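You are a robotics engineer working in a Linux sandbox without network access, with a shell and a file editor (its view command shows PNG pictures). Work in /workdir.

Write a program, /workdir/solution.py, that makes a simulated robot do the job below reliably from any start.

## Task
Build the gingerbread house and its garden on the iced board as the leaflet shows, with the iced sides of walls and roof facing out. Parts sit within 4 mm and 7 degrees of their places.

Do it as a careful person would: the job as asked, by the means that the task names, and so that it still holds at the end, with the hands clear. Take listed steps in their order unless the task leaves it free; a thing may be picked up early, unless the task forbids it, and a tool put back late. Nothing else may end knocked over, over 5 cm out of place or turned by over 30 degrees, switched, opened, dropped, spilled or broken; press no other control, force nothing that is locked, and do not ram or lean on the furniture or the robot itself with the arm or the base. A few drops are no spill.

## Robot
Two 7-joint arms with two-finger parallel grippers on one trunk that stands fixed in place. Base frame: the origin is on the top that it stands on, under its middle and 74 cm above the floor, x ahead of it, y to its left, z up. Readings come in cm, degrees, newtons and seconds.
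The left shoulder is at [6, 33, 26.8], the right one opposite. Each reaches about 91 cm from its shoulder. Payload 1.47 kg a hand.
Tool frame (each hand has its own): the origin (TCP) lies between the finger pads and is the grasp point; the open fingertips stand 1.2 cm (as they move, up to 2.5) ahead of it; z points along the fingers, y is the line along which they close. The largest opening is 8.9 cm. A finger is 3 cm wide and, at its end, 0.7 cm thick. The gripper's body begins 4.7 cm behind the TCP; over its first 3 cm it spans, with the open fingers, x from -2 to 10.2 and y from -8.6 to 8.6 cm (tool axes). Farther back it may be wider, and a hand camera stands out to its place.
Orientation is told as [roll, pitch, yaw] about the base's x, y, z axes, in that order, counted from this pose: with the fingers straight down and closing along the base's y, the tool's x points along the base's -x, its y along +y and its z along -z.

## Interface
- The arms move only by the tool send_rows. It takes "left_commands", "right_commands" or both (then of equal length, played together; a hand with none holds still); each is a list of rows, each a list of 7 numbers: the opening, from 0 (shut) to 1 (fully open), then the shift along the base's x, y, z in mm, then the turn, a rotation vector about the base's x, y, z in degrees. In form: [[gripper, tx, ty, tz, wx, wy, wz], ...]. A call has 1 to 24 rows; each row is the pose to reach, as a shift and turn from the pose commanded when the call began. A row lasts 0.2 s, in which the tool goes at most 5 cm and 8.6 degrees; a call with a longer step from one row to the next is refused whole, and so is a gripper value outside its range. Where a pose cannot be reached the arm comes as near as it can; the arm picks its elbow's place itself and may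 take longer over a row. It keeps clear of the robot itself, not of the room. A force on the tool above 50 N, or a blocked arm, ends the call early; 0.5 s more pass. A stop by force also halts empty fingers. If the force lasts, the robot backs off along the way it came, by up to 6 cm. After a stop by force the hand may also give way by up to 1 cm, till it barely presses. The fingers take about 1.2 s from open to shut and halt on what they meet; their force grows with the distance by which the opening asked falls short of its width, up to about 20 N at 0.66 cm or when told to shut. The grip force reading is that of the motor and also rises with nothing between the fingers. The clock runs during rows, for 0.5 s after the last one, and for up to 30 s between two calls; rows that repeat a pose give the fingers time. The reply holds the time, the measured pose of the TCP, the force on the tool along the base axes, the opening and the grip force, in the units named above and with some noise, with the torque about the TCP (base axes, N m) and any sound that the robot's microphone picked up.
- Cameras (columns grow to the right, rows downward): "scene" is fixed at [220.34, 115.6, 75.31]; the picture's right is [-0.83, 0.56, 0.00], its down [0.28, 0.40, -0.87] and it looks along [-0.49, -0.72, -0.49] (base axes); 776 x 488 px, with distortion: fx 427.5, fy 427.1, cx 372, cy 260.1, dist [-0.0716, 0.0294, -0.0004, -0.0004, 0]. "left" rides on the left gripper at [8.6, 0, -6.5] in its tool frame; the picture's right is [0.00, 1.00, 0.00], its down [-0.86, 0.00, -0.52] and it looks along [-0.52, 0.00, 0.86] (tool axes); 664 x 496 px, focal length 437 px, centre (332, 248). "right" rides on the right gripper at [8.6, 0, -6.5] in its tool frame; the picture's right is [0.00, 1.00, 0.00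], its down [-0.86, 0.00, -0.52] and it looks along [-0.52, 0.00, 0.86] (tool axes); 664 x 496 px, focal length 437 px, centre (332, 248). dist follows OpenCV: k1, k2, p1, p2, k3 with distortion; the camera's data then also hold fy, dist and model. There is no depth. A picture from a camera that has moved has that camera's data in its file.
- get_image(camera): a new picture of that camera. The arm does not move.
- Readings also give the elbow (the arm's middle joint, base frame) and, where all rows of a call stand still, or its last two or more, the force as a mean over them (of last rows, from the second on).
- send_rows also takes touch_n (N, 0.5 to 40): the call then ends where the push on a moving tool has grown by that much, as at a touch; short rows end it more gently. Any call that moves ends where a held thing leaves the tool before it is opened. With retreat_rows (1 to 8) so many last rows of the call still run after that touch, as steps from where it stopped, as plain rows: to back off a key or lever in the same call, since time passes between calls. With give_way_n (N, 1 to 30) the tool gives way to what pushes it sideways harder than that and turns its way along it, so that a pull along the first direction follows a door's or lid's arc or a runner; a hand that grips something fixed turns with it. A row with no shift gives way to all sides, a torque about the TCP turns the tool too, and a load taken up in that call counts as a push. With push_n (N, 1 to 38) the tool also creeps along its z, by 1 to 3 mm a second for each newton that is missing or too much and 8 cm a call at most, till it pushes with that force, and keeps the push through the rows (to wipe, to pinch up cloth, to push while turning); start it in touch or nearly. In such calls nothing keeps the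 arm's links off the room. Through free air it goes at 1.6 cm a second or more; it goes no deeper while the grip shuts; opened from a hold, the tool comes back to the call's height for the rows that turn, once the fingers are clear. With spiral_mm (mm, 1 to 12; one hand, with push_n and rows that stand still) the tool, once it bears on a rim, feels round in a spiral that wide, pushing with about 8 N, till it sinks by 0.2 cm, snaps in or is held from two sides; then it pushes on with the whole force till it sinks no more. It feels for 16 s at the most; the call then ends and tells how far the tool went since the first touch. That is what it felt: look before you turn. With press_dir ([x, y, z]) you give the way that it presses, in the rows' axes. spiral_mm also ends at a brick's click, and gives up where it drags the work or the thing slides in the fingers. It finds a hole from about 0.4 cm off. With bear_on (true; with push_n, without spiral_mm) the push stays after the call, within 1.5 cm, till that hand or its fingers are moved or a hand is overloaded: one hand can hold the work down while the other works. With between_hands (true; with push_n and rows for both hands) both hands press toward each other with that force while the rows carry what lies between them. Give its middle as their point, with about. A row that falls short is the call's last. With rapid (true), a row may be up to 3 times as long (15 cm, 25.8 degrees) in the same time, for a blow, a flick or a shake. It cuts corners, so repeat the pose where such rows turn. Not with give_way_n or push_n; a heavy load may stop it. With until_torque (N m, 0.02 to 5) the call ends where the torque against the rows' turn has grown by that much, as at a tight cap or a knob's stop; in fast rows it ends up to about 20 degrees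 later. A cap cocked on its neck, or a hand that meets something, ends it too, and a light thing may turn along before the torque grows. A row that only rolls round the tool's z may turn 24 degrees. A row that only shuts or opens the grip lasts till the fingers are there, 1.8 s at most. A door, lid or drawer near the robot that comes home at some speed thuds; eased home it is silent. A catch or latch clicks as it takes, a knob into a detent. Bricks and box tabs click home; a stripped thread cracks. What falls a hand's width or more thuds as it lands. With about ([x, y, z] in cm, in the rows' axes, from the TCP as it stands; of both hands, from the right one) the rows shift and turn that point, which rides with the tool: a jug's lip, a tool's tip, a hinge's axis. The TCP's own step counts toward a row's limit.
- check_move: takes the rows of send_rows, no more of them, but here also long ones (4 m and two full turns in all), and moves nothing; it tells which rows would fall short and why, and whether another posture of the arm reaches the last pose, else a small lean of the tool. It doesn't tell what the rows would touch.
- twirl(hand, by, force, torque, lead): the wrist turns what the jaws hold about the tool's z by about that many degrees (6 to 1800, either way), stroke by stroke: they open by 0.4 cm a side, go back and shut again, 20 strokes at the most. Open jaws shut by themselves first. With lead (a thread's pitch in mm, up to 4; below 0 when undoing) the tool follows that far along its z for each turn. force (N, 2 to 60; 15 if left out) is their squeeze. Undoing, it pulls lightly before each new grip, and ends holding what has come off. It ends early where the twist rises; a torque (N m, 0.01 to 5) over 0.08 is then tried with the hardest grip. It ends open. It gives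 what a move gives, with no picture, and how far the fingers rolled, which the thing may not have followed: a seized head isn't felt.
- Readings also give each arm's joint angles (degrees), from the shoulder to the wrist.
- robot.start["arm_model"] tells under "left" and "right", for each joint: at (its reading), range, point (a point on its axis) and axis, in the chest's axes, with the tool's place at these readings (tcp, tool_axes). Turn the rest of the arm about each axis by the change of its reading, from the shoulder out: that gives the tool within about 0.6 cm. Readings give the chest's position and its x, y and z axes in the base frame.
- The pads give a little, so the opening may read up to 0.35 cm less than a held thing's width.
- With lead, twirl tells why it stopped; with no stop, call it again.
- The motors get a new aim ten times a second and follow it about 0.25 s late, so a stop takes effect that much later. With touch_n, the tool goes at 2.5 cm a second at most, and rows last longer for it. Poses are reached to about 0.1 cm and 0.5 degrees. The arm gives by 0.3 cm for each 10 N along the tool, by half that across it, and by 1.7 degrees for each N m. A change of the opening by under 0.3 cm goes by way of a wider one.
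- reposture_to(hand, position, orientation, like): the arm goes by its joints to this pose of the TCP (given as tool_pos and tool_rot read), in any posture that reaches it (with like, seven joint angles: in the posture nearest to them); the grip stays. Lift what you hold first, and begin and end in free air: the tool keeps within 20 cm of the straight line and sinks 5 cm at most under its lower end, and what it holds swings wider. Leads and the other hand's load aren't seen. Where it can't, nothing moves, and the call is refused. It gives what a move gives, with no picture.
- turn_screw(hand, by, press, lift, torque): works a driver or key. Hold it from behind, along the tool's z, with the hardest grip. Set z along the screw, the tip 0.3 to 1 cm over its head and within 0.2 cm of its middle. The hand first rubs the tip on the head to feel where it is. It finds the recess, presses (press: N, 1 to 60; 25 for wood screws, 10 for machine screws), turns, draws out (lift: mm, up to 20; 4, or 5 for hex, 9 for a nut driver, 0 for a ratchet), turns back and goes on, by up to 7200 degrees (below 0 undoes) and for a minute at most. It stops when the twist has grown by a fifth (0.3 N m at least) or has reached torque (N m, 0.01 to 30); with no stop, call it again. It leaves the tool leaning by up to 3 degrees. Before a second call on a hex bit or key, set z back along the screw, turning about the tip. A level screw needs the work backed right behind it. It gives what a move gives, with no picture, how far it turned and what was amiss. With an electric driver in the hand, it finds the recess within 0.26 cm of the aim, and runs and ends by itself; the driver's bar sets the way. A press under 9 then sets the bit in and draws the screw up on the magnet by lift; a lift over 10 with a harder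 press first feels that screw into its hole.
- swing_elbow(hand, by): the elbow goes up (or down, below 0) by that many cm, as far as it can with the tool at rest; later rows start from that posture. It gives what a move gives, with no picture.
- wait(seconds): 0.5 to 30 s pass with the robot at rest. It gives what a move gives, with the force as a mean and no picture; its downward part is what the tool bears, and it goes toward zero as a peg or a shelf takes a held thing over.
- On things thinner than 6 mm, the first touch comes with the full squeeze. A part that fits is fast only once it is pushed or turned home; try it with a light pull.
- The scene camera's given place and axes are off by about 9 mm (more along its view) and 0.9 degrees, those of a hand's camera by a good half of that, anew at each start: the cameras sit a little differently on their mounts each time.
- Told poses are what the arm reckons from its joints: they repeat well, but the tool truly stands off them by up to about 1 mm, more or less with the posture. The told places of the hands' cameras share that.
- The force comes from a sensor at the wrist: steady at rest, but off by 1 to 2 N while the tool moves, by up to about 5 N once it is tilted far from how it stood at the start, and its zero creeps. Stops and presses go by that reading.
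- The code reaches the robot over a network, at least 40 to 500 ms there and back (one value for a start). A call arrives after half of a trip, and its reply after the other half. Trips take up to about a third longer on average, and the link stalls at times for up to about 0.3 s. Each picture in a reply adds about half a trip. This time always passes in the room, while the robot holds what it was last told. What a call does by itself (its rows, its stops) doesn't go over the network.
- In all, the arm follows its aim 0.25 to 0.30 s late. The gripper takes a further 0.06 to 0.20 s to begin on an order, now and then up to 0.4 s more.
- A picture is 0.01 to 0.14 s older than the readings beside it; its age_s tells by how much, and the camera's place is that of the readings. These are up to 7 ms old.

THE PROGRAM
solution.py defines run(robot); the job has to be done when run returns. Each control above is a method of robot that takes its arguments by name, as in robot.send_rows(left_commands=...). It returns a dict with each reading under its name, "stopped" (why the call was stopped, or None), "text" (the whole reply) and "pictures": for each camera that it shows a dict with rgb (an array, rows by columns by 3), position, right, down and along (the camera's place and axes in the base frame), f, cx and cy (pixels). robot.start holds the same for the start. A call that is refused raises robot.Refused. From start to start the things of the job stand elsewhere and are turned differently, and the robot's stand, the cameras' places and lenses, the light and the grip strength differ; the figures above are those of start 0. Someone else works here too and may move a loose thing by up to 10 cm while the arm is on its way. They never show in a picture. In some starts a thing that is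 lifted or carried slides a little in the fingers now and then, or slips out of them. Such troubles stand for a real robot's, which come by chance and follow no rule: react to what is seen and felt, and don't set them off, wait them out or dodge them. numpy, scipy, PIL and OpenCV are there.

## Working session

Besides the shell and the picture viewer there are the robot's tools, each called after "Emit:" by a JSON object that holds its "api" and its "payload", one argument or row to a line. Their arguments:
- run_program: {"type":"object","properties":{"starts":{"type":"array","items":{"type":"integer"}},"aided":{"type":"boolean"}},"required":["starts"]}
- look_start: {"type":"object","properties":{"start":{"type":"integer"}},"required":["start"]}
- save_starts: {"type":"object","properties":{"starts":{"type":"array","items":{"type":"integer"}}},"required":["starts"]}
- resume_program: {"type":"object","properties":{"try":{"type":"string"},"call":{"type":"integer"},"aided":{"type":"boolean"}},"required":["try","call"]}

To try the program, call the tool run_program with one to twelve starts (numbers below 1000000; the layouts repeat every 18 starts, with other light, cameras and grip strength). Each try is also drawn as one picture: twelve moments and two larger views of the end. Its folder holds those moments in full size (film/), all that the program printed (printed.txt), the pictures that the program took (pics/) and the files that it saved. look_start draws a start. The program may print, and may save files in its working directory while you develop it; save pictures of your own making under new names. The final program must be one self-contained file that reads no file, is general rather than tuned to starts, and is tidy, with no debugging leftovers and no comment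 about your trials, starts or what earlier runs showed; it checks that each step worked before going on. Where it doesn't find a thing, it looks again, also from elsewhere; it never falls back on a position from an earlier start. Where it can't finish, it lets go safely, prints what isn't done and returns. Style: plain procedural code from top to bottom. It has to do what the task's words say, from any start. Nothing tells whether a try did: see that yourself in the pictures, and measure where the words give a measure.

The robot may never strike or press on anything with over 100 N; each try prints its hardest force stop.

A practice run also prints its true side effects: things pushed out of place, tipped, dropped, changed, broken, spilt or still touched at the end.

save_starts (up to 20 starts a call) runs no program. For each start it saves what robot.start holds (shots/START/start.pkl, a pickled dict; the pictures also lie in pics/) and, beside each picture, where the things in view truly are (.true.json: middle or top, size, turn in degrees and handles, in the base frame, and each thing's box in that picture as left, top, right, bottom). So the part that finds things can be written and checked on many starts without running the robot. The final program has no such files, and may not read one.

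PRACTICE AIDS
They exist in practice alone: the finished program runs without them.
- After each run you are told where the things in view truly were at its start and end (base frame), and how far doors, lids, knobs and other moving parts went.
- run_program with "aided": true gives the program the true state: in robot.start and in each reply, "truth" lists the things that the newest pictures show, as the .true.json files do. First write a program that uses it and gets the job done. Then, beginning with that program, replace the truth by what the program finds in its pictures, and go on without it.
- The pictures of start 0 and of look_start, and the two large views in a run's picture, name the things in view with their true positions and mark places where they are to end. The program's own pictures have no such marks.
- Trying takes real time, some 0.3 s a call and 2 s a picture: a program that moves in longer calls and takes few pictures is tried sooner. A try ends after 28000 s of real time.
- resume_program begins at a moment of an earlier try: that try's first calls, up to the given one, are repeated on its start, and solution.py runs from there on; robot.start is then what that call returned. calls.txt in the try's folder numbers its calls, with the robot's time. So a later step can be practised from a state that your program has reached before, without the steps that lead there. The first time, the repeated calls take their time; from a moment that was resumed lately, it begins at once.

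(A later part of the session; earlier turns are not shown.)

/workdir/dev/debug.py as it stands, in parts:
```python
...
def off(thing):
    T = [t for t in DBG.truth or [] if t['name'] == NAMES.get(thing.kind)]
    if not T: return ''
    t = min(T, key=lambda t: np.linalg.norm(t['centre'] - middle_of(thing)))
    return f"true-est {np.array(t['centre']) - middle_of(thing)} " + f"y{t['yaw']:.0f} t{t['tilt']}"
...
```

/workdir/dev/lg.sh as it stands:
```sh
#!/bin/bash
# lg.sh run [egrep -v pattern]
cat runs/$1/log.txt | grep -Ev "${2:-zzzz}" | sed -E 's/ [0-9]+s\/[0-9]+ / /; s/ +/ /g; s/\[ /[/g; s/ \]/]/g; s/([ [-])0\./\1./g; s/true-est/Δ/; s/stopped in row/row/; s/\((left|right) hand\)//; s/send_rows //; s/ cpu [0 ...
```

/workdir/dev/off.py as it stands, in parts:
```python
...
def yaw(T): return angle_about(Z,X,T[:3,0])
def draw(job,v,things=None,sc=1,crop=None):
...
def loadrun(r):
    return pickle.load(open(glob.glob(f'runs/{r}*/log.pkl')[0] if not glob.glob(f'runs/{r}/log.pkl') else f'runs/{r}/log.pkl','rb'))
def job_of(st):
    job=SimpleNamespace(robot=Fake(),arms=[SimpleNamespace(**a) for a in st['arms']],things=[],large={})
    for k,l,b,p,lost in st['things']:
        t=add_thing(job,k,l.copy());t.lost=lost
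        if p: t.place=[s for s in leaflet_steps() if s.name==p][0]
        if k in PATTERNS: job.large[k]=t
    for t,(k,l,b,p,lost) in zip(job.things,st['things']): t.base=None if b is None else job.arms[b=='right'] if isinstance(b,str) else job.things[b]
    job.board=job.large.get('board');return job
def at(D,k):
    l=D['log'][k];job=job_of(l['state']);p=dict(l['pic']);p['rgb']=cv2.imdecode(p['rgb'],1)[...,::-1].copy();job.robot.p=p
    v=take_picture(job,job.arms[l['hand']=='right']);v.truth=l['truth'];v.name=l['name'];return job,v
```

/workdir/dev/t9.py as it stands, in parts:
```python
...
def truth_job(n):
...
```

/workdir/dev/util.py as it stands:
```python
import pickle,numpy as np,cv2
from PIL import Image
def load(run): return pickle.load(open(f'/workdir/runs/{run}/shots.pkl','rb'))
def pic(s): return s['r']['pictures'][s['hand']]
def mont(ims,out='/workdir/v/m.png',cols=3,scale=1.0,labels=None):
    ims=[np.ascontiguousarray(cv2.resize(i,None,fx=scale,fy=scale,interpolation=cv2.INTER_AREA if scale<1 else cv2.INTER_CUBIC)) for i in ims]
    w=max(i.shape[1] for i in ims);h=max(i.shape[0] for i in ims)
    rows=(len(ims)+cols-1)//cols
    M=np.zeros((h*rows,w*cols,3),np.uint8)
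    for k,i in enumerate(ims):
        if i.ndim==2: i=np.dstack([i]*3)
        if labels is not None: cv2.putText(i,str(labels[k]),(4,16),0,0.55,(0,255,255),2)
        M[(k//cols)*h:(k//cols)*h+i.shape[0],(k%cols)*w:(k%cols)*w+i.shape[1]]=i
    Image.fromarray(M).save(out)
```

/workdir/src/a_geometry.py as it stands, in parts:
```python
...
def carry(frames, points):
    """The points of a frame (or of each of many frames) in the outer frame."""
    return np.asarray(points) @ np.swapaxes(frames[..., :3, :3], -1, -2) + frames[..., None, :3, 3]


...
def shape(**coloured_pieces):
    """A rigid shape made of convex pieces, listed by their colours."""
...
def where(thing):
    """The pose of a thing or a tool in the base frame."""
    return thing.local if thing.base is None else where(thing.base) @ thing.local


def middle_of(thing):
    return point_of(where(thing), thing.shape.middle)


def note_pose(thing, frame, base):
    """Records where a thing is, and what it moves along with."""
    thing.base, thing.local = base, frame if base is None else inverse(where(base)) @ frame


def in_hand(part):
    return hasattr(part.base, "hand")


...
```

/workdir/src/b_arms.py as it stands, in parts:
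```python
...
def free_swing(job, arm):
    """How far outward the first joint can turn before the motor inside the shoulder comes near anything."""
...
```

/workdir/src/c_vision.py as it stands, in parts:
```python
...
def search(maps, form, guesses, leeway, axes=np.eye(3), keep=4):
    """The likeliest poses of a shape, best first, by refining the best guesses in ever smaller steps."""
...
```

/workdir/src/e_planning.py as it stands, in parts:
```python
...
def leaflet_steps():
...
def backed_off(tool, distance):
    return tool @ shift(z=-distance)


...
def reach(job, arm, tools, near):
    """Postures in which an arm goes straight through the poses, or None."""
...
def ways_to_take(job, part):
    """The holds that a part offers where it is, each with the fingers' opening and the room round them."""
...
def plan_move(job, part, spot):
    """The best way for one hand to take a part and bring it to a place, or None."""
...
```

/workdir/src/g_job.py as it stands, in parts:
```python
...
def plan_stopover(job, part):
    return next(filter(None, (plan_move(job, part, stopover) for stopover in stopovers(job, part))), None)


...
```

```bash
cd /workdir && cat dev/t9.py dev/off.py dev/show.py dev/ed.py mk.sh dev/state.py
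```

```text
exec(open('dev/off.py').read())
import json,re
def truth_job(n):
    d=pickle.load(open(f'shots/{n}/start.pkl','rb'));job=mkjob(d);job.large={}
    L=open('v/summ.txt').read().split('== ')[n+1].split('\n')[1:]
    T=[]
    for l in L:
        m=re.match(r'\s*(.*?) (\[.*?\]) \[.*?\] (\S+) (\S+) (\[.*?\])',l)
        if m: T.append((m[1],np.array(eval(m[2])),float(m[3]),float(m[4]),eval(m[5])))
    g=lambda name:[t for t in T if t[0]==name]
    P=lambda t:pose(t[1]*(1,1,0))@turn(Z,t[2])
    add_thing(job,'trunk',np.eye(4))
    for k,F in(('board',P(g('iced board')[0])),('house rack',P(g('gable with window')[0])@shift(7,-9)),('garden rack',P(g('red door cookie')[0])@shift(-3.5,-2))):
        job.large[k]=r=add_thing(job,k,F)
        for part,*s in PACKED.get(k,[]): add_thing(job,part,pose(s),r)
    job.board=job.large['board'];add_thing(job,'clutter',where(job.large['house rack']))
    job.large['leaflet']=add_thing(job,'leaflet',pose(job.board.local[:3,3])@turn(Z,135 if n==8 else 90)@shift(0,18))
    for k,name in(('chimney','chimney cookie'),('cane','candy cane')):
        for t in g(name):
            att=turn(Z,t[2])@(np.eye(4) if t[3]<10 else turn(Y,90) if k=='chimney' and 3<t[4][1]<4 else turn(X,90))
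            add_thing(job,k,resting(job,SHAPES[k],t[1],att))
    return job
if __name__=='__main__':
  for n in map(int,sys.argv[1:]):
    job=truth_job(n);out=[];t0=time.time()
    for s in leaflet_steps():
        part=[p for p in job.things if p.kind==s.kind and p.place is None][0]
        t=time.time();m=plan_move(job,part,s)
        out.append(f"{s.kind[:2]+s.kind[-3:]}:"+(f"{m.arm.hand[0]}{m.hold.cost:.1f}/{m.cost:.1f}/{m.total:.1f}" if m else 'NONE'))
        note_pose(part,where(job.board)@s.poses[0],job.board);part.place=s
    print(n,round(time.time()-t0),' '.join(out))
import sys,time; sys.path.insert(0,'dev')
from util import *
import glob
for f in sorted(glob.glob('src/*.py')): exec(open(f).read())
np.set_printoptions(precision=2,suppress=True,linewidth=170)
class Fake:
    def get_image(self,camera): return dict(pictures={camera:self.p})
def mkjob(d):
    job=SimpleNamespace(robot=Fake(),arms=[load_arm(d,h) for h in('left','right')],things=[]);note_readings(job,d);return job
def mkview(job,l):
    p=dict(l['pic']);p['rgb']=cv2.imdecode(p['rgb'],1);job.robot.p=p
    arm=job.arms[l['hand']=='right'];arm.gap=l['gap'];arm.local=l['tool'];arm.posture=l['q']
    v=take_picture(job,arm);v.name=l['name'];return v
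def yaw(T): return angle_about(Z,X,T[:3,0])
def draw(job,v,things=None,sc=1,crop=None):
    im=cv2.resize(v.rgb.astype(np.uint8),None,fx=sc,fy=sc,interpolation=cv2.INTER_CUBIC)
    for t in things or job.things:
        if t.kind in('trunk','clutter'):continue
        P=carry(where(t),RIMS[0] if t.kind=='board' else outline(v,t.shape,where(t))[0])
        P=P[~hidden(v.eye,P,things_but(job,t)+v.hands)]
        for q in (project(v,P)+.5)*sc-.5:
            if abs(q).max()<5000: cv2.circle(im,tuple(np.round(q).astype(int).tolist()),1 if sc>1 else 0,(0,0,255),-1)
    if crop:
        q=((project(v,point_of(where(things[0]),things[0].shape.middle)))*sc).astype(int);q=np.clip(q,crop,np.array(im.shape[1::-1])-crop)
        im=im[q[1]-crop:q[1]+crop,q[0]-crop:q[0]+crop]
    return im
def loadrun(r):
    return pickle.load(open(glob.glob(f'runs/{r}*/log.pkl')[0] if not glob.glob(f'runs/{r}/log.pkl') else f'runs/{r}/log.pkl','rb'))
def job_of(st):
    job=SimpleNamespace(robot=Fake(),arms=[SimpleNamespace(**a) for a in st['arms']],things=[],large={})
    for k,l,b,p,lost in st['things']:
        t=add_thing(job,k,l.copy());t.lost=lost
        if p: t.place=[s for s in leaflet_steps() if s.name==p][0]
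        if k in PATTERNS: job.large[k]=t
    for t,(k,l,b,p,lost) in zip(job.things,st['things']): t.base=None if b is None else job.arms[b=='right'] if isinstance(b,str) else job.things[b]
    job.board=job.large.get('board');return job
def at(D,k):
    l=D['log'][k];job=job_of(l['state']);p=dict(l['pic']);p['rgb']=cv2.imdecode(p['rgb'],1)[...,::-1].copy();job.robot.p=p
    v=take_picture(job,job.arms[l['hand']=='right']);v.truth=l['truth'];v.name=l['name'];return job,v
# show.py run scale cols k1 k2 ...   (overlay uses the state at the next picture with +k)
exec(open('dev/off.py').read())
D=loadrun(sys.argv[1]);ims=[];ks=[]
for a in sys.argv[4:]: ks+=[str(i) for i in range(*map(int,a.split(':')))] if ':' in a else [a]
for a in ks:
    job,v=at(D,abs(int(a)))
    ims.append(v.rgb.astype(np.uint8) if a[0]=='-' else draw(job,v))
mont(ims,cols=int(sys.argv[3]),scale=float(sys.argv[2]),labels=ks)
import glob
def rep(a,b,n=1):
    hits=[f for f in sorted(glob.glob('/workdir/src/*.py')) if a in open(f).read()]
    c=sum(open(f).read().count(a) for f in hits)
    assert c==n or (n==0 and c),(c,a)
    for f in hits: s=open(f).read();open(f,'w').write(s.replace(a,b))
def func(name,new):
    import re
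    for f in sorted(glob.glob('/workdir/src/*.py')):
        s=open(f).read();m=re.search(r'^def '+name+r'\(.*?(?=\n\n\n|\n?\Z)',s,re.S|re.M)
        if m:
            new=new.strip('\n');open(f,'w').write(s[:m.start()]+new+s[m.end()+(0 if new else 3):]);return
    raise KeyError(name)
#!/bin/bash
# mk.sh [final|extra.py]
cd /workdir; python3 - "$@" <<'P'
import glob,sys
s='\n\n'.join(open(f).read() for f in sorted(glob.glob('src/*.py')))
if sys.argv[1:]!=['final']: s+=''.join(open(f).read() for f in sys.argv[1:])+open('dev/debug.py').read()
open('solution.py','w').write(s);compile(s,'solution.py','exec');print(len(s.split('\n')),'lines')
P
# state.py run picture -> v/state.py : literal job state for resumed runs
import pickle,sys,glob,base64,zlib
D=pickle.load(open((glob.glob(f'runs/{sys.argv[1]}/log.pkl')+glob.glob(f'runs/{sys.argv[1]}*/log.pkl'))[0],'rb'));l=D['log'][int(sys.argv[2])]
print('call',l['n'])
open('v/state.py','w').write(f'''
import pickle,base64,zlib
def restored(robot):
    st=pickle.loads(zlib.decompress(base64.b64decode({base64.b64encode(zlib.compress(pickle.dumps(l['state'])))!r})))
    job=SimpleNamespace(robot=robot,arms=[SimpleNamespace(**a) for a in st['arms']],things=[],large={{}})
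    for k,l,b,p,lost in st['things']:
        t=add_thing(job,k,l.copy());t.lost=lost
        if p: t.place=[s for s in leaflet_steps() if s.name==p][0]
        if k in PATTERNS: job.large[k]=t
    for t,(k,l,b,p,lost) in zip(job.things,st['things']): t.base=None if b is None else job.arms[b=='right'] if isinstance(b,str) else job.things[b]
    job.board=job.large.get('board');note_readings(job,robot.wait(seconds=0.5));return job
''')
```

```bash
cd /workdir && python3 dev/show.py 018_start4 0.75 3 152 153 154 155 158 159
```

```text
(no output)
```

View /workdir/v/m.png

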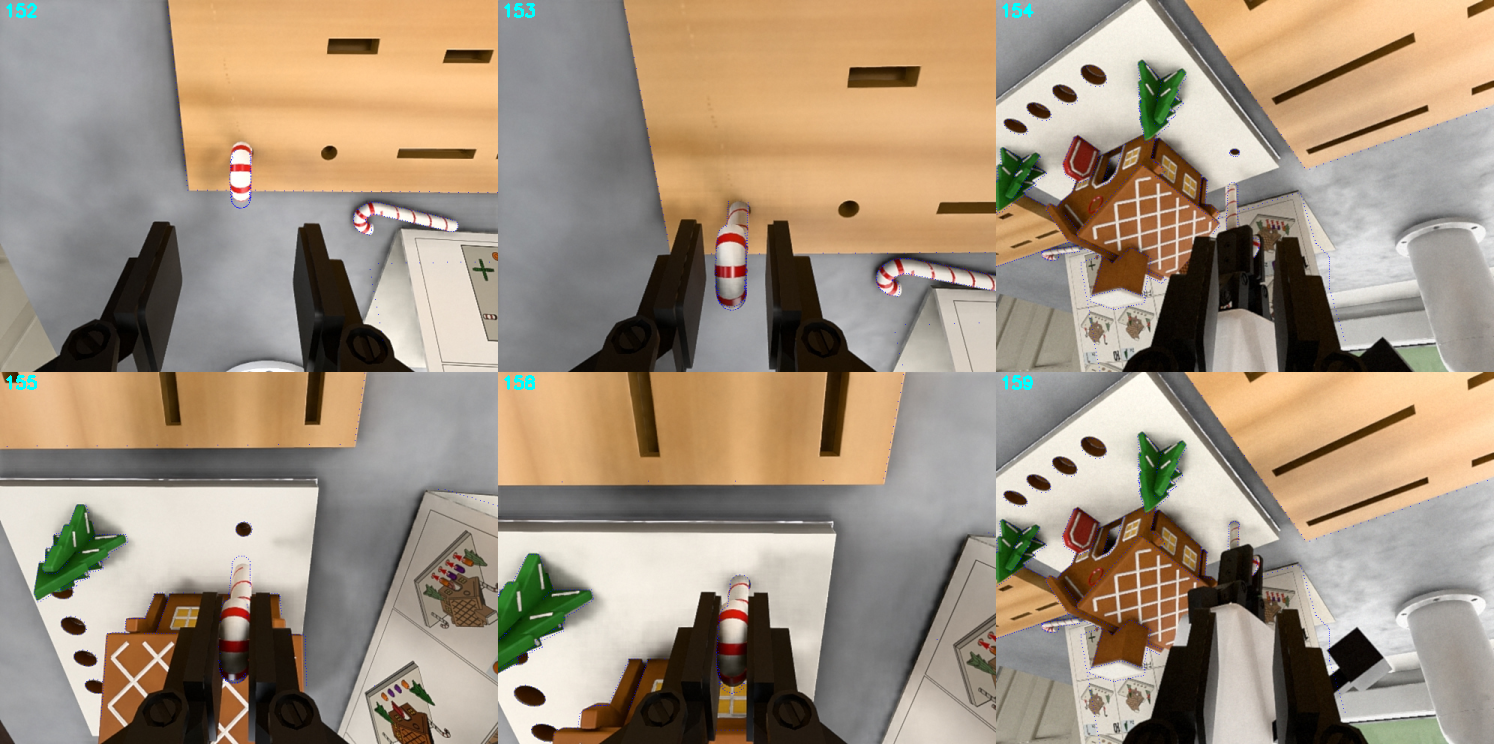

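```bash
cd /workdir && cat > dev/big.py <<'EOF'
import re,sys,glob,numpy as np
for r in sorted(glob.glob(f'runs/{sys.argv[1]}*')):
    name=''
    for l in open(r+'/log.txt'):
        if '=====' in l and 'NONE' not in l: name=re.search(r'===== (.*?) (left|right) \d',l)[1]
        m=re.search(r'hold (\[.*?\]) (\S+) \[(.*?)\] true-est \[(.*?)\] (.*)',l)
        if m:
            c=np.array(m[3].split(),float);d=np.array(m[4].split(),float)
            if np.hypot(*c[:2])>.5 or abs(c[2])>5 or np.linalg.norm(d)>.42: print(r[9:],name[-14:],m[1],m[2],c,'Δ',d,m[5])
EOF
python3 dev/big.py 018 | sed -E 's/ +/ /g; s/([ [-])0\./\1./g'; for r in 1 4 5 9 12 13; do echo $r $(dev/lg.sh 018_start$r | awk '/=====/&&!/NONE/{n=$4 $5 $6} /push_home False/{c[n]++} /grip/{if($6>12) g=g" "n":"$6} END{for(k in c) printf "%s miss%d ",k,c[k]; print "| grips" g}'); done
```

```text
start1 right wall [46, 47] .80 [.18 .43 4.07] Δ [ .21 -.08 .47] y179 t1
start1 door [64, 65] .96 [-1.03 1.75 -4.11] Δ [ 1.23 -.05 1.31] y0 t1
start1 door [66, 67] .95 [ .8 -1.69 -2.55] Δ [-.06 . -.12] y0 t5
start1 door [70, 71] .91 [-.26 .46 2.86] Δ [ .44 -.08 .45] y0 t4
start1 door [72, 73] .90 [ .26 -.56 1.99] Δ [ .13 -.08 .08] y0 t1
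start1 door [74, 75] .32 [ .57 -.18 2.24] Δ [-.29 -.01 -.02] y0 t1
start1 left roof [81, 82] .72 [ .79 .23 -.71] Δ [-.72 -.14 .06] y0 t49
start1 left roof [83, 84] .65 [-.59 -.12 -.49] Δ [-.11 -.11 .14] y0 t50
start1 gumdrop 2 [579, 578] .93 [-.11 -.05 -3.17] Δ [ .14 -3.87 -5.1 ] y97 t0
start1 gumdrop 2 [580, 581] .99 [.04 .01 .7 ] Δ [ .09 -3.82 -1.79] y97 t0
start1 gumdrop 2 [582, 583] .89 [.01 .01 .55] Δ [ .23 -3.74 -.02] y97 t0
start1 gumdrop 3 [589, 588] .84 [ .01 -.03 -3.76] Δ [ .16 -7.55 -5.17] y97 t0
start1 gumdrop 3 [590, 591] .83 [.01 .03 1.5 ] Δ [ .21 -7.33 -1.63] y97 t0
start1 gumdrop 3 [592, 593] .95 [-.04 .05 .56] Δ [ .16 -7.33 .06] y97 t0
start1 gumdrop 4 [599, 598] .85 [ .01 -.05 -2.58] Δ [ .16 -11.05 -5.15] y97 t0
start1 gumdrop 4 [600, 601] .88 [ .04 -.01 1.03] Δ [ .23 -10.99 -1.79] y97 t0
start1 gumdrop 4 [602, 603] .39 [-.01 -.01 -.1 ] Δ [ .15 -10.91 .02] y97 t0
start12 right wall [46, 47] .82 [.08 .69 3. ] Δ [ .1 -.01 .78] y-174 t0
start12 right wall [48, 49] .93 [-.15 -.73 -2.39] Δ [ .13 .05 -.02] y-174 t3
start12 door [64, 65] .91 [-.25 .23 -8.52] Δ [-.1 .02 .08] y7 t1
start12 door [70, 71] .95 [ .32 -.55 3.88] Δ [-.09 .01 -.11] y7 t7
start12 door [72, 73] .62 [-.07 -1.05 4.87] Δ [-.08 .07 -1.05] y7 t3
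start12 door [74, 75] .76 [-.14 .69 -.5 ] Δ [ .18 .05 -.46] y7 t1
start12 door [76, 77] .94 [-.59 .85 -5.85] Δ [.68 .04 .23] y6 t3
start12 door [78, 79] .98 [ .77 -.32 5.66] Δ [.1 .09 .07] y7 t3
start12 door [93, 94] .65 [ .06 -1.19 10.53] Δ [ .07 .09 -1.15] y6 t2
start12 door [95, 96] .87 [ -.04 1.25 -11.14] Δ [ .05 .07 -.03] y7 t3
start12 door [99, 100] .67 [-.14 -.57 14.15] Δ [ .43 .17 -.56] y7 t6
start12 door [101, 102] .77 [ 1.04 .11 22.15] Δ [.45 .16 .13] y7 t9
start12 door [103, 104] .68 [ -.24 .2 -12.92] Δ [ .15 .11 -.05] y7 t31
start12 door [105, 106] .57 [-.2 .05 -8.37] Δ [ .02 .02 -.08] y7 t18
start12 door [107, 108] .89 [ -.44 .25 -14.54] Δ [-.16 -.03 .02] y6 t9
start12 ght candy cane [236, 237] .30 [-.01 -.15 -1.39] Δ [-.06 .12 -.54] y98 t6
start12 ght candy cane [242, 243] .30 [ -1.73 .02 -15.14] Δ [ .15 -.46 1.25] y94 t12
start12 gumdrop 2 [261, 260] 1.00 [-.02 -.09 -3.6 ] Δ [ .57 -3.45 -5.21] y96 t0
start12 gumdrop 2 [262, 263] .84 [. .01 .57] Δ [ .52 -3.57 -1.71] y96 t0
start12 gumdrop 2 [264, 265] .93 [-.03 .05 -.81] Δ [ .54 -3.48 .02] y96 t0
start12 gumdrop 3 [271, 270] 1.03 [-.12 -.1 -4.06] Δ [ .87 -7.07 -5.26] y96 t0
start12 gumdrop 3 [272, 273] .98 [.05 .03 .36] Δ [ .86 -7.11 -1.76] y96 t0
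start12 gumdrop 3 [274, 275] .97 [ .1 -.03 2.68] Δ [ .92 -7.05 -.09] y96 t0
start12 gumdrop 4 [281, 280] .84 [-.01 -.07 -4.35] Δ [ 1.28 -10.75 -5.23] y96 t0
start12 gumdrop 4 [282, 283] .76 [ .03 -.01 1.42] Δ [ 1.27 -10.74 -1.71] y96 t0
start12 gumdrop 4 [284, 285] .48 [-.09 .08 .41] Δ [ 1.29 -10.63 .07] y96 t0
start13 right wall [44, 45] .77 [.2 .08 .09] Δ [ .03 -.01 .42] y96 t1
start13 gumdrop 1 [142, 143] .48 [ -.92 -.67 -46.07] Δ [ .06 .17 -.17] y5 t2
start13 gumdrop 1 [144, 145] .64 [ .47 .56 20.04] Δ [ .05 .12 -.05] y8 t8
start13 gumdrop 2 [177, 176] .95 [-.05 -.15 -4.39] Δ [-3.49 -.35 -5.25] y124 t0
start13 gumdrop 2 [178, 179] .92 [.05 . 2.14] Δ [-3.49 -.31 -1.71] y124 t0
start13 gumdrop 2 [180, 181] .94 [-. .02 -.33] Δ [-3.61 -.24 -1.72] y124 t0
start13 gumdrop 2 [182, 183] .75 [ -.65 -.19 -18.49] Δ [-3.4 -.4 -.07] y124 t0
start13 gumdrop 3 [189, 188] .91 [-.07 -.08 -4.49] Δ [-7.27 -.77 -5.24] y124 t0
start13 gumdrop 3 [190, 191] .93 [.07 .08 2.59] Δ [-7.15 -.71 -1.66] y124 t0
start13 gumdrop 3 [192, 193] .76 [-.12 .06 -.71] Δ [-7.21 -.53 .08] y124 t0
start13 gumdrop 4 [199, 198] .94 [-.04 -.01 -3.76] Δ [-7.1 -.65 -5.13] y-170 t0
start13 gumdrop 4 [200, 201] .97 [ .09 -.03 1.21] Δ [-7.17 -.64 -1.79] y-170 t0
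start13 gumdrop 4 [202, 203] .80 [-.01 -.06 -.32] Δ [-7.15 -.69 -1.81] y-170 t0
start13 gumdrop 4 [204, 205] .82 [.15 .01 4.04] Δ [-7.19 -.6 -.1 ] y-170 t0
start4 left wall [33, 34] .93 [.05 .55 1.54] Δ [.05 .05 .59] y1 t0
start4 left wall [35, 36] 1.03 [-.05 -.54 -.92] Δ [.01 . .01] y1 t1
start4 right wall [42, 43] .86 [.16 .54 3.3 ] Δ [-.02 -.02 .51] y-179 t1
start4 left roof [75, 76] .72 [ -.77 -.5 -11.42] Δ [ .14 -.37 -.14] y0 t50
start4 eft candy cane [155, 154] .42 [-.4 -.45 -3.21] Δ [-. .05 -.41] y-90 t4
start4 eft candy cane [158, 159] .44 [-1.53 2.44 -3.38] Δ [ .03 -1.26 2.49] y-90 t1
start4 gumdrop 1 [303, 304] .35 [ -1.03 -.13 -42.98] Δ [ .05 -.07 .35] y29 t0
start4 gumdrop 2 [310, 309] 1.03 [-.07 -.07 -2.76] Δ [-. -3.89 -5.22] y29 t0
start4 gumdrop 2 [311, 312] .98 [ .04 -. 1.22] Δ [ .16 -3.65 -1.73] y29 t0
start4 gumdrop 2 [313, 314] 1.01 [-.06 .02 -1.4 ] Δ [ .09 -3.59 -1.71] y29 t0
start4 gumdrop 2 [315, 316] .84 [ .01 .02 -.05] Δ [ .14 -3.62 .06] y29 t0
start4 gumdrop 3 [322, 321] .97 [-.04 -.08 -4.11] Δ [ .03 -7.15 -5.22] y29 t0
start4 gumdrop 3 [323, 324] 1.03 [ .08 -.02 .81] Δ [ .07 -7.21 -1.74] y29 t0
start4 gumdrop 3 [325, 326] 1.05 [.05 .03 2.35] Δ [ .14 -7.3 -.01] y29 t0
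start4 gumdrop 4 [332, 331] .84 [-.04 -.1 -3.11] Δ [ .24 -10.93 -5.24] y29 t0
start4 gumdrop 4 [333, 334] .83 [.08 .08 1.19] Δ [ .28 -10.9 -1.7 ] y29 t0
start4 gumdrop 4 [335, 336] .28 [-.05 -.08 -.94] Δ [ .16 -10.88 -.03] y29 t0
start5 left wall [35, 36] .88 [.03 .61 1.41] Δ [ .03 -.01 .56] y0 t1
start5 left wall [37, 38] 1.01 [ . -.57 -.76] Δ [ .03 . -.05] y0 t1
start5 right wall [44, 45] .82 [.12 .58 4.1 ] Δ [ .06 -.02 .55] y179 t2
start5 door [68, 69] .91 [-.18 .17 -6.18] Δ [-.05 .07 -.02] y0 t1
start5 left roof [81, 82] .67 [-.02 1.29 5.52] Δ [.64 .91 .75] y1 t50
start5 gumdrop 2 [187, 186] .98 [-.06 -.07 -3.19] Δ [-.03 -3.59 -5.24] y91 t0
start5 gumdrop 2 [188, 189] .95 [.04 .09 1.02] Δ [-. -3.57 -1.76] y91 t0
start5 gumdrop 2 [190, 191] .74 [ .04 -.06 -.37] Δ [ .07 -3.49 -.01] y91 t0
start5 gumdrop 3 [197, 196] 1.05 [-.15 -.05 -3.79] Δ [ .14 -7.14 -5.19] y91 t0
start5 gumdrop 3 [198, 199] 1.02 [ .09 -.06 .79] Δ [-.06 -7.14 -1.68] y91 t0
start5 gumdrop 3 [200, 201] .94 [.03 .06 1.99] Δ [ .05 -7.12 -.02] y91 t0
start5 gumdrop 4 [207, 206] .88 [-.05 -.06 -3.36] Δ [ .03 -10.67 -5.14] y91 t0
start5 gumdrop 4 [208, 209] .82 [ .01 -.05 1.78] Δ [ .06 -10.73 -1.72] y91 t0
start5 gumdrop 4 [210, 211] .60 [-.04 .14 1.61] Δ [ . -10.56 .09] y91 t0
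start9 left wall [41, 42] .95 [-.51 -.24 -7.89] Δ [ .09 -.11 -.05] y0 t8
start9 right wall [52, 53] .83 [.13 .43 4.47] Δ [ .08 -.1 .46] y-179 t1
start9 eft candy cane [162, 163] .44 [-1.59 1.98 -7.76] Δ [ .03 -.93 1.98] y-90 t2
start9 eft candy cane [164, 165] .40 [ 1.44 -.19 9.11] Δ [.02 .03 1.52] y-90 t5
start9 gumdrop 1 [176, 175] .75 [ -.13 -.12 -17.8 ] Δ [-.34 -.03 -.05] y92 t0
start9 gumdrop 1 [177, 178] .88 [ .11 .03 14.6 ] Δ [-.13 -.04 -.03] y92 t18
start9 gumdrop 2 [186, 185] .90 [ .11 -.09 -3.44] Δ [-.26 -3.69 -5.18] y93 t0
start9 gumdrop 2 [187, 188] .95 [.03 .02 1.22] Δ [-.08 -3.55 -1.73] y93 t0
start9 gumdrop 2 [189, 190] 1.01 [-.06 .02 .88] Δ [-.01 -3.57 .05] y93 t0
start9 gumdrop 3 [196, 195] .99 [ .04 -.11 -3.92] Δ [-.15 -7.25 -5.25] y93 t0
start9 gumdrop 3 [197, 198] 1.05 [ .01 -. 1.22] Δ [ .04 -7.38 -1.75] y93 t0
start9 gumdrop 3 [199, 200] 1.05 [ .09 -.04 .85] Δ [-.03 -7.25 -.05] y93 t0
start9 gumdrop 4 [206, 205] .87 [-.01 -.13 -4.09] Δ [ -.03 -11.04 -5.27] y93 t0
start9 gumdrop 4 [207, 208] .84 [.05 .04 1.98] Δ [ .08 -10.93 -1.69] y93 t0
start9 gumdrop 4 [209, 210] .68 [.01 .04 .05] Δ [ -.04 -10.95 .02] y93 t0
1 righttreefoot miss2 lefttreefoot miss1 doorleft1.00 miss2 rightwallright miss1 leftroofright miss1 | grips righttreefoot:19 leftcandycane:18 leftcandycane:22 leftcandycane:22 rackleft.00:22 rackleft.00:22 rackleft.00:22 rackleft.00:20 rackleft.00:20 rackleft.00:20 rackleft.00:22 rackleft.00:18 rackleft.00:20 rightcandycane:16 rackleft.00:18 rackleft.00:18
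4 righttreefoot miss1 gumdrop2left miss1 lefttreefoot miss3 doorleft1.00 miss1 gumdrop1left miss1 gablewiththe miss1 | grips lefttreefoot:13 leftcandycane:27
5 lefttreefoot miss6 doorleft1.00 miss1 lefttreetip miss1 gablewiththe miss4 | grips lefttreefoot:27 leftcandycane:23
9 righttreefoot miss3 leftcandycane miss1 leftwallright miss4 gablewiththe miss1 | grips lefttreefoot:17 righttreetip:23 leftcandycane:29
12 righttreefoot miss1 doorleft1.00 miss11 leftwallright miss1 rightcandycane miss2 | grips lefttreefoot:25 righttreefoot:17 leftcandycane:23 rackleft.00:30 rackleft.50:26 rackleft.00:15 rightcandycane:17
13 gumdrop4left miss1 gumdrop2left miss1 lefttreefoot miss1 doorleft1.00 miss1 rightwallright miss1 gumdrop1left miss6 | grips lefttreefoot:17 righttreetip:25
```

```bash
cd /workdir && cat > dev/held.py <<'EOF'
# held.py run:k,k run:k,k ... : crops round the held part; overlay state before (red)
exec(open('dev/off.py').read())
ims=[];lab=[]
for a in sys.argv[1:]:
    r,ks=a.split(':');D=loadrun(r)
    for k in map(int,ks.split(',')):
        job,v=at(D,k);p=[t for t in job.things if in_hand(t)][0]
        ims.append(draw(job,v,[p,job.board],sc=2,crop=190));lab.append(f'{r[-2:]}:{k}')
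mont(ims,cols=4,scale=1,labels=lab)
EOF
python3 dev/held.py 018_start4:33,34 018_start1:64,65,81,82 018_start13:142,143 018_start12:72,73 018_start5:44,45; dev/lg.sh 018_start5 | awk '/left tree foot/,/FILL left tree/' | grep -v "fit " | head -40
```

```text
[349 p103] ===== left tree foot right .00 .00 .84 gap 2.00 2.00 hover 2.20
[383 p104] grip True calls 27 .60 .58 2.00
[384 p104] take True 2.60 Δ [.04 .06 .12] y90 t1
[388 p106] hold [106 105] .90 [.24 -.06 2.87] Δ [-.01 .02 .] y90 t1
[392 p108] hold [107 108] .92 [-.03 -.05 -.34] Δ [.03 -.01 .01] y90 t3
[394 p108] stop right [45.01 -12.61 6.71] [-.5 .4 .5] .60 2.10 row 5 
[395 p108] push_home False [-.03 -. 1.61] Δ [.02 -.04 -.01] y89 t2
[398 p110] hold [109 110] .85 [-.01 .04 .55] Δ [.04 .02 .04] y90 t3
[400 p110] stop right [45.14 -12.5 6.67] [-.7 .6 .0] .60 1.90 row 6 
[403 p110] stop right [45.08 -12.54 6.67] [-.6 .2 .9] .60 2.90 row 6 
[406 p110] stop right [44.93 -12.52 6.66] [-.2 .3 .6] .60 1.80 row 6 
[407 p110] push_home False [-.06 .04 1.64] Δ [-.04 .04 .04] y90 t3
[410 p112] hold [111 112] .89 [-.11 -.12 -2.98] Δ [.03 .02 -.13] y89 t3
[412 p112] stop right [44.97 -12.67 6.58] [-.5 .6 .4] .60 2.50 row 6 
[415 p112] stop right [45.03 -12.81 6.75] [.0 .3 .8] .60 2.40 row 4 
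[418 p112] stop right [45.04 -12.58 6.54] [-.1 .6 .4] .60 1.90 row 7 
[419 p112] push_home False [. .11 1.6] Δ [-.01 -.03 -.13] y89 t0
[422 p114] hold [113 114] .88 [.37 -.01 4.67] Δ [.07 -.1 -.11] y90 t1
[424 p114] stop right [45.07 -12.72 6.65] [-.1 .5 .5] .60 2.30 row 5 
[427 p114] stop right [45.0 -12.54 6.63] [-.3 .5 .5] .60 2.30 row 6 
[428 p114] push_home False [-.09 .12 1.57] Δ [-. -.13 -.11] y90 t5
[431 p116] hold [115 116] .88 [-.36 .04 -4.31] Δ [-.02 -.06 -.06] y89 t5
[433 p116] stop right [45.02 -12.77 6.7] [-.3 .1 1.1] .60 2.10 row 5 
[436 p116] stop right [45.06 -12.59 6.49] [-.2 .9 .0] .60 2.40 row 7 
[437 p116] push_home False [.09 .05 1.69] Δ [.01 .05 -.01] y89 t1
[440 p118] hold [117 118] .89 [-.11 -.25 -4.72] Δ [.04 -.25 -.33] y90 t1
[442 p118] stop right [45.19 -13.1 6.72] [-.4 .7 .6] .60 1.70 row 2 
[445 p118] stop right [44.83 -13.04 6.67] [.6 .4 .6] .60 2.20 row 3 
[446 p118] push_home False [-.19 -. 1.58] Δ [.02 -.14 -.29] y89 t4
[449 p120] hold [119 120] .92 [.06 .05 1.89] Δ [-.01 -.09 -.26] y90 t4
[451 p120] stop right [45.0 -13.06 6.75] [.0 .4 .7] .60 2.10 row 3 
[454 p120] stop right [44.98 -12.76 5.55] [-.3 .5 .4] .60 2.30 row 15 
[455 p120] stop right [45.0 -12.74 5.51] [-.2 .2 .9] .60 2.70 row 3 
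[456 p120] stop right [45.06 -12.73 5.46] [-.4 .2 .7] .60 2.10 row 4 
[456 p120] push_home True [.07 .17 .2] Δ [-.08 -.05 -.2] y89 t0
[458 p122] hold [121 122] .99 [-. .1 .96] Δ [-. -. -.1] y89 t0
[464 p124] put True Δ [. .09 -.03] y89 t0
[464 p124] sits_right True Δ [. .09 -.03] y89 t0
[464 p124] FILL left tree foot True
```

View /workdir/v/m.png

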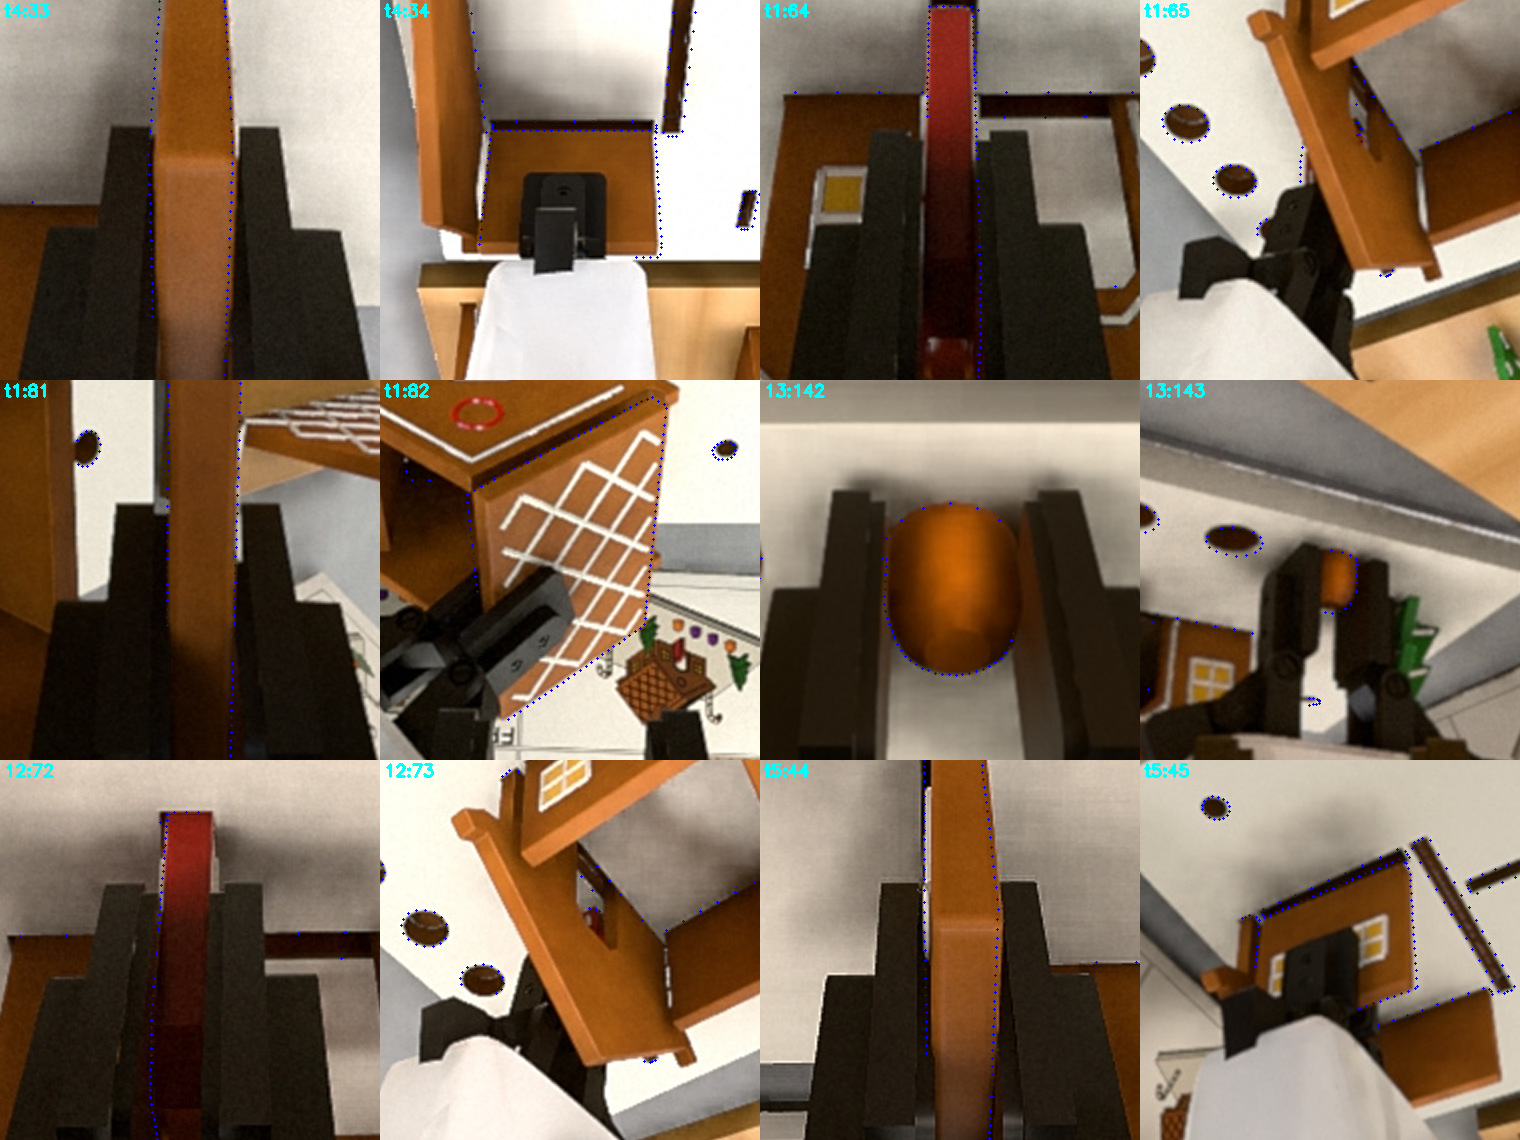

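```bash
cd /workdir && cat > dev/slides.py <<'EOF'
exec(open('dev/off.py').read())
NAMES = {'back gable':'gable with window','front gable':'gable with doorway','wall':'side wall cookie','roof':'roof cookie','door':'red door cookie','chimney':'chimney cookie','tree foot':'tree cookie with a foot','tree tip':'tree cookie with a tip','cane':'candy cane','board':'iced board','purple gumdrop':'gumdrop','orange gumdrop':'gumdrop'}
if __name__=='__main__':
 for r in sorted(glob.glob(f'runs/{sys.argv[1]}*')):
    if not glob.glob(r+'/log.pkl'): continue
    D=loadrun(r[5:]);out=[];prev=False
    for k,l in enumerate(D['log']):
        job=job_of(l['state']);H=[t for t in job.things if in_hand(t)]
        if H and l['name']=='put':
            p=H[0];T=[t for t in l['truth'] or [] if t['name']==NAMES[p.kind]]
            if T:
                t=min(T,key=lambda t:np.linalg.norm(t['centre']-middle_of(p)));d=(t['centre']-middle_of(p))@where(p.base)[:3,:3]
                tilt=np.degrees(np.arccos(np.clip(where(p)[2,2],-1,1)))
                if np.linalg.norm(d)<4: out.append(f"{p.kind[:2]+p.kind[-3:]}{p.base.hand[0].upper()}{k}({d[0]*100:.0f},{d[1]*100:.0f},{d[2]*100:.0f};{t['tilt']-tilt:.0f})")
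    print(r[9:],' '.join(out[:26]))
EOF
python3 dev/slides.py 018; python3 -c "
import pickle;D=pickle.load(open('runs/018_start4/log.pkl','rb'));print([t for t in D['log'][33]['truth'] if 'wall' in t['name']][0])"
```

```text
start1 bableR23(11,-3,-6;-0) waallR34(1,-0,-12;1) waallR43(12,5,-7;-0) frbleR54(13,-3,0;-0) dooorL63(-7,-3,2;1) rooofR80(25,2,7;0) rooofR107(32,6,-14;-0) trootL230(12,-2,-1;-0) trootL241(16,5,-2;-0) trtipL254(11,-3,-11;1) trtipL263(0,-5,-5;-0) caaneL273(6,6,9;-0) orropL569(5,-0,1;-0)
start12 bableR25(-7,-3,-2;-0) waallR34(6,2,-11;1) waallR45(-2,-1,-8;1) frbleR54(-0,-2,-2;-0) dooorL63(-7,-2,4;-0) dooorL81(5,-4,-16;3) dooorL90(-9,-3,1;-0) dooorL110(-10,0,6;5) dooorL119(-4,-2,-3;-0) rooofR128(26,-6,-7;-0) rooofL137(-2,3,-22;-0) chneyL147(-2,2,-0;-0) trootR156(8,-3,-5;-0) trootL165(3,8,3;-0) trtipR176(6,-3,-11;-0) trtipL185(-1,-3,-7;-0) caaneL195(3,8,7;-0) caaneL205(8,4,-0;5) caaneL225(3,-5,6;0) caaneL235(15,11,0;4) orropL251(4,-5,-4;-0)
start13 bableR23(-14,-4,-11;1) waallR32(4,-2,-14;1) waallR41(-7,-2,-3;-0) frbleR52(24,1,1;-0) dooorL61(16,-7,-5;-0) rooofR72(10,-1,-12;0) rooofL81(-20,-1,-1;-0) chneyL91(-7,1,-6;1) trootL100(-6,11,1;1) trootL111(5,0,7;1) trtipL120(6,-2,-7;1) trtipR129(-1,0,4;-0) orropL139(7,-0,1;-0) orropL157(-13,-17,-5;5) orropL167(8,-9,7;1)
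start4 bableR23(-2,-6,-9;-0) waallR32(17,4,-6;-0) waallR41(-1,8,-14;1) frbleR50(-4,-3,-5;1) dooorL61(-8,15,3;-0) rooofR72(41,-2,-4;0) rooofR81(-36,2,9;-0) chneyL91(12,1,-0;-0) trootR100(14,0,-12;-0) trootL115(11,4,-3;-0) trtipR126(13,-0,-13;-0) trtipL135(12,8,-7;1) caaneL145(13,3,-0;-0) caaneL155(-22,5,2;4) caaneL165(18,3,1;-0) orropL298(17,5,-5;1)
start5 bableR23(-3,-2,-10;-0) waallR34(17,4,-4;-0) waallR43(-3,-3,-6;1) frbleR52(22,2,-4;-0) dooorL67(16,-4,1;1) rooofR78(8,-5,-14;0) rooofL87(-23,1,-1;-0) chneyL97(6,1,-3;-0) trootR106(11,-3,-7;1) trootL127(3,4,-7;-0) trtipR136(18,-3,-8;-0) trtipL147(-0,-1,1;-0) caaneL157(16,8,-7;-0) caaneL167(-1,1,-5;2) orropL177(6,-5,5;-0)
start9 bableR23(-6,5,-10;-0) waallR34(2,0,-6;-0) waallR51(6,-2,-9;-0) frbleR60(4,4,-8;-0) dooorL69(-6,0,5;1) rooofR78(13,-2,-0;0) rooofL87(3,5,-17;0) chneyL97(12,5,2;-0) trootL106(14,2,-7;-0) trootL115(10,4,-6;-0) trtipL130(-10,4,-7;-0) trtipL139(-8,8,2;1) caaneL149(4,7,8;-0) caaneL159(14,1,2;3) orropL176(-3,1,-0;-0)
{'name': 'side wall cookie', 'centre': [42.3, -11.0, 5.5], 'size': [6.8, 0.7, 6.4], 'yaw': 1.0, 'tilt': 0, 'foot_top_z': [2.3, 8.7]}
```

```bash
cd /workdir && cat > dev/t10.py <<'EOF'
exec(open('dev/t9.py').read().split("if __name__")[0])
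def built(n,upto='cane'):
    job=truth_job(n)
    for a in job.arms: a.swing=free_swing(job,a)
    for s in leaflet_steps():
        if s.kind==upto: break
        part=[p for p in job.things if p.kind==s.kind and p.place is None][0]
        note_pose(part,where(job.board)@s.poses[0],job.board);part.place=s
    return job
def topview(job,label):
    im=np.full((250,400,3),200,np.uint8);f=lambda P:np.c_[200-P[:,1]*3,235-P[:,0]*3].round().astype(np.int32)
    col=dict(white=(255,255,255),wood=(230,170,100),dark=(90,90,90),brown=(140,70,10),candy=(255,0,0),green=(0,130,0),red=(150,0,0),purple=(130,0,200),orange=(255,120,0))
    for t in job.things:
        for p in t.shape.pieces: cv2.fillConvexPoly(im,cv2.convexHull(f(carry(where(t),p.corners))),(170,190,255) if t.kind=='leaflet' else col[p.colour])
    for a in job.arms: cv2.circle(im,tuple(f(a.points[:1])[0].tolist()),19,(0,0,0),1)
    return im
if __name__=='__main__':
  ims=[]
  for n in range(18):
    job=built(n);ims.append(topview(truth_job(n),n));out=[]
    for c in [t for t in job.things if t.kind=='cane']:
        W=ways_to_take(job,c)
        R=[sum(reach(job,a,[backed_off(where(c)@w[0].tool,6),where(c)@w[0].tool],a.posture) is not None for w in W) for a in job.arms]
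        d=[plan_move(job,c,s) is not None for s in leaflet_steps() if s.kind=='cane'];m=plan_stopover(job,c)
        out.append(f"{middle_of(c)[:2].round()} y{yaw(where(c)):.0f} ways{len(W)} reach{R} dir{np.int_(d)} stop:{m and m.arm.hand}")
    print(n,' | '.join(out))
  mont(ims,cols=4,scale=1,labels=[str(n) for n in range(18)])
EOF
time python3 dev/t10.py
```

```text
0 [40. 55.] y-71 ways12 reach[8, 0] dir[0 0] stop:None | [61. 58.] y-13 ways12 reach[12, 0] dir[0 0] stop:left
1 [30. 43.] y-156 ways12 reach[12, 0] dir[0 0] stop:left | [49. 55.] y-89 ways12 reach[12, 0] dir[0 0] stop:left
2 [59. 14.] y156 ways0 reach[0, 0] dir[0 0] stop:None | [28. 31.] y-112 ways12 reach[9, 0] dir[0 0] stop:left
3 [41. 51.] y56 ways12 reach[12, 0] dir[0 0] stop:left | [27. 30.] y26 ways12 reach[4, 12] dir[0 0] stop:left
4 [28. 46.] y27 ways12 reach[12, 0] dir[0 0] stop:left | [32. 23.] y166 ways12 reach[12, 11] dir[0 0] stop:left
5 [20. 35.] y-42 ways12 reach[2, 0] dir[0 0] stop:None | [61. 13.] y145 ways12 reach[12, 0] dir[0 0] stop:left
6 [31. 63.] y143 ways2 reach[2, 0] dir[0 0] stop:left | [34. 57.] y-144 ways12 reach[12, 0] dir[0 0] stop:left
7 [58. 10.] y110 ways12 reach[12, 0] dir[0 0] stop:left | [45. 11.] y-144 ways0 reach[0, 0] dir[0 0] stop:None
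8 [36. 20.] y-147 ways0 reach[0, 0] dir[0 0] stop:None | [27. 31.] y-126 ways12 reach[8, 8] dir[0 0] stop:None
9 [58. 12.] y170 ways12 reach[12, 2] dir[0 0] stop:left | [23. 30.] y-62 ways12 reach[4, 0] dir[0 0] stop:None
10 [60.  8.] y-73 ways11 reach[11, 0] dir[0 0] stop:left | [30. 34.] y-41 ways12 reach[12, 0] dir[0 0] stop:left
11 [59. 41.] y-68 ways0 reach[0, 0] dir[0 0] stop:None | [34. 40.] y15 ways12 reach[12, 0] dir[0 0] stop:left
12 [30. 38.] y78 ways12 reach[8, 0] dir[0 0] stop:left | [25. 44.] y48 ways12 reach[9, 0] dir[0 0] stop:left
13 [32. 24.] y173 ways0 reach[0, 0] dir[0 0] stop:None | [62. 28.] y1 ways12 reach[12, 0] dir[0 0] stop:left
14 [34.  4.] y-19 ways0 reach[0, 0] dir[0 0] stop:None | [60.  7.] y174 ways12 reach[12, 8] dir[0 0] stop:left
15 [63. 35.] y11 ways12 reach[12, 0] dir[0 0] stop:left | [22. 37.] y-79 ways12 reach[4, 0] dir[0 0] stop:None
16 [33. 50.] y128 ways12 reach[9, 0] dir[0 0] stop:left | [51. 47.] y19 ways12 reach[12, 0] dir[0 0] stop:left
17 [27. 32.] y-169 ways12 reach[4, 8] dir[0 1] stop:left | [62. 13.] y-22 ways10 reach[10, 2] dir[0 0] stop:None
real	0m49.889s
user	0m49.888s
sys	0m0.088s
```

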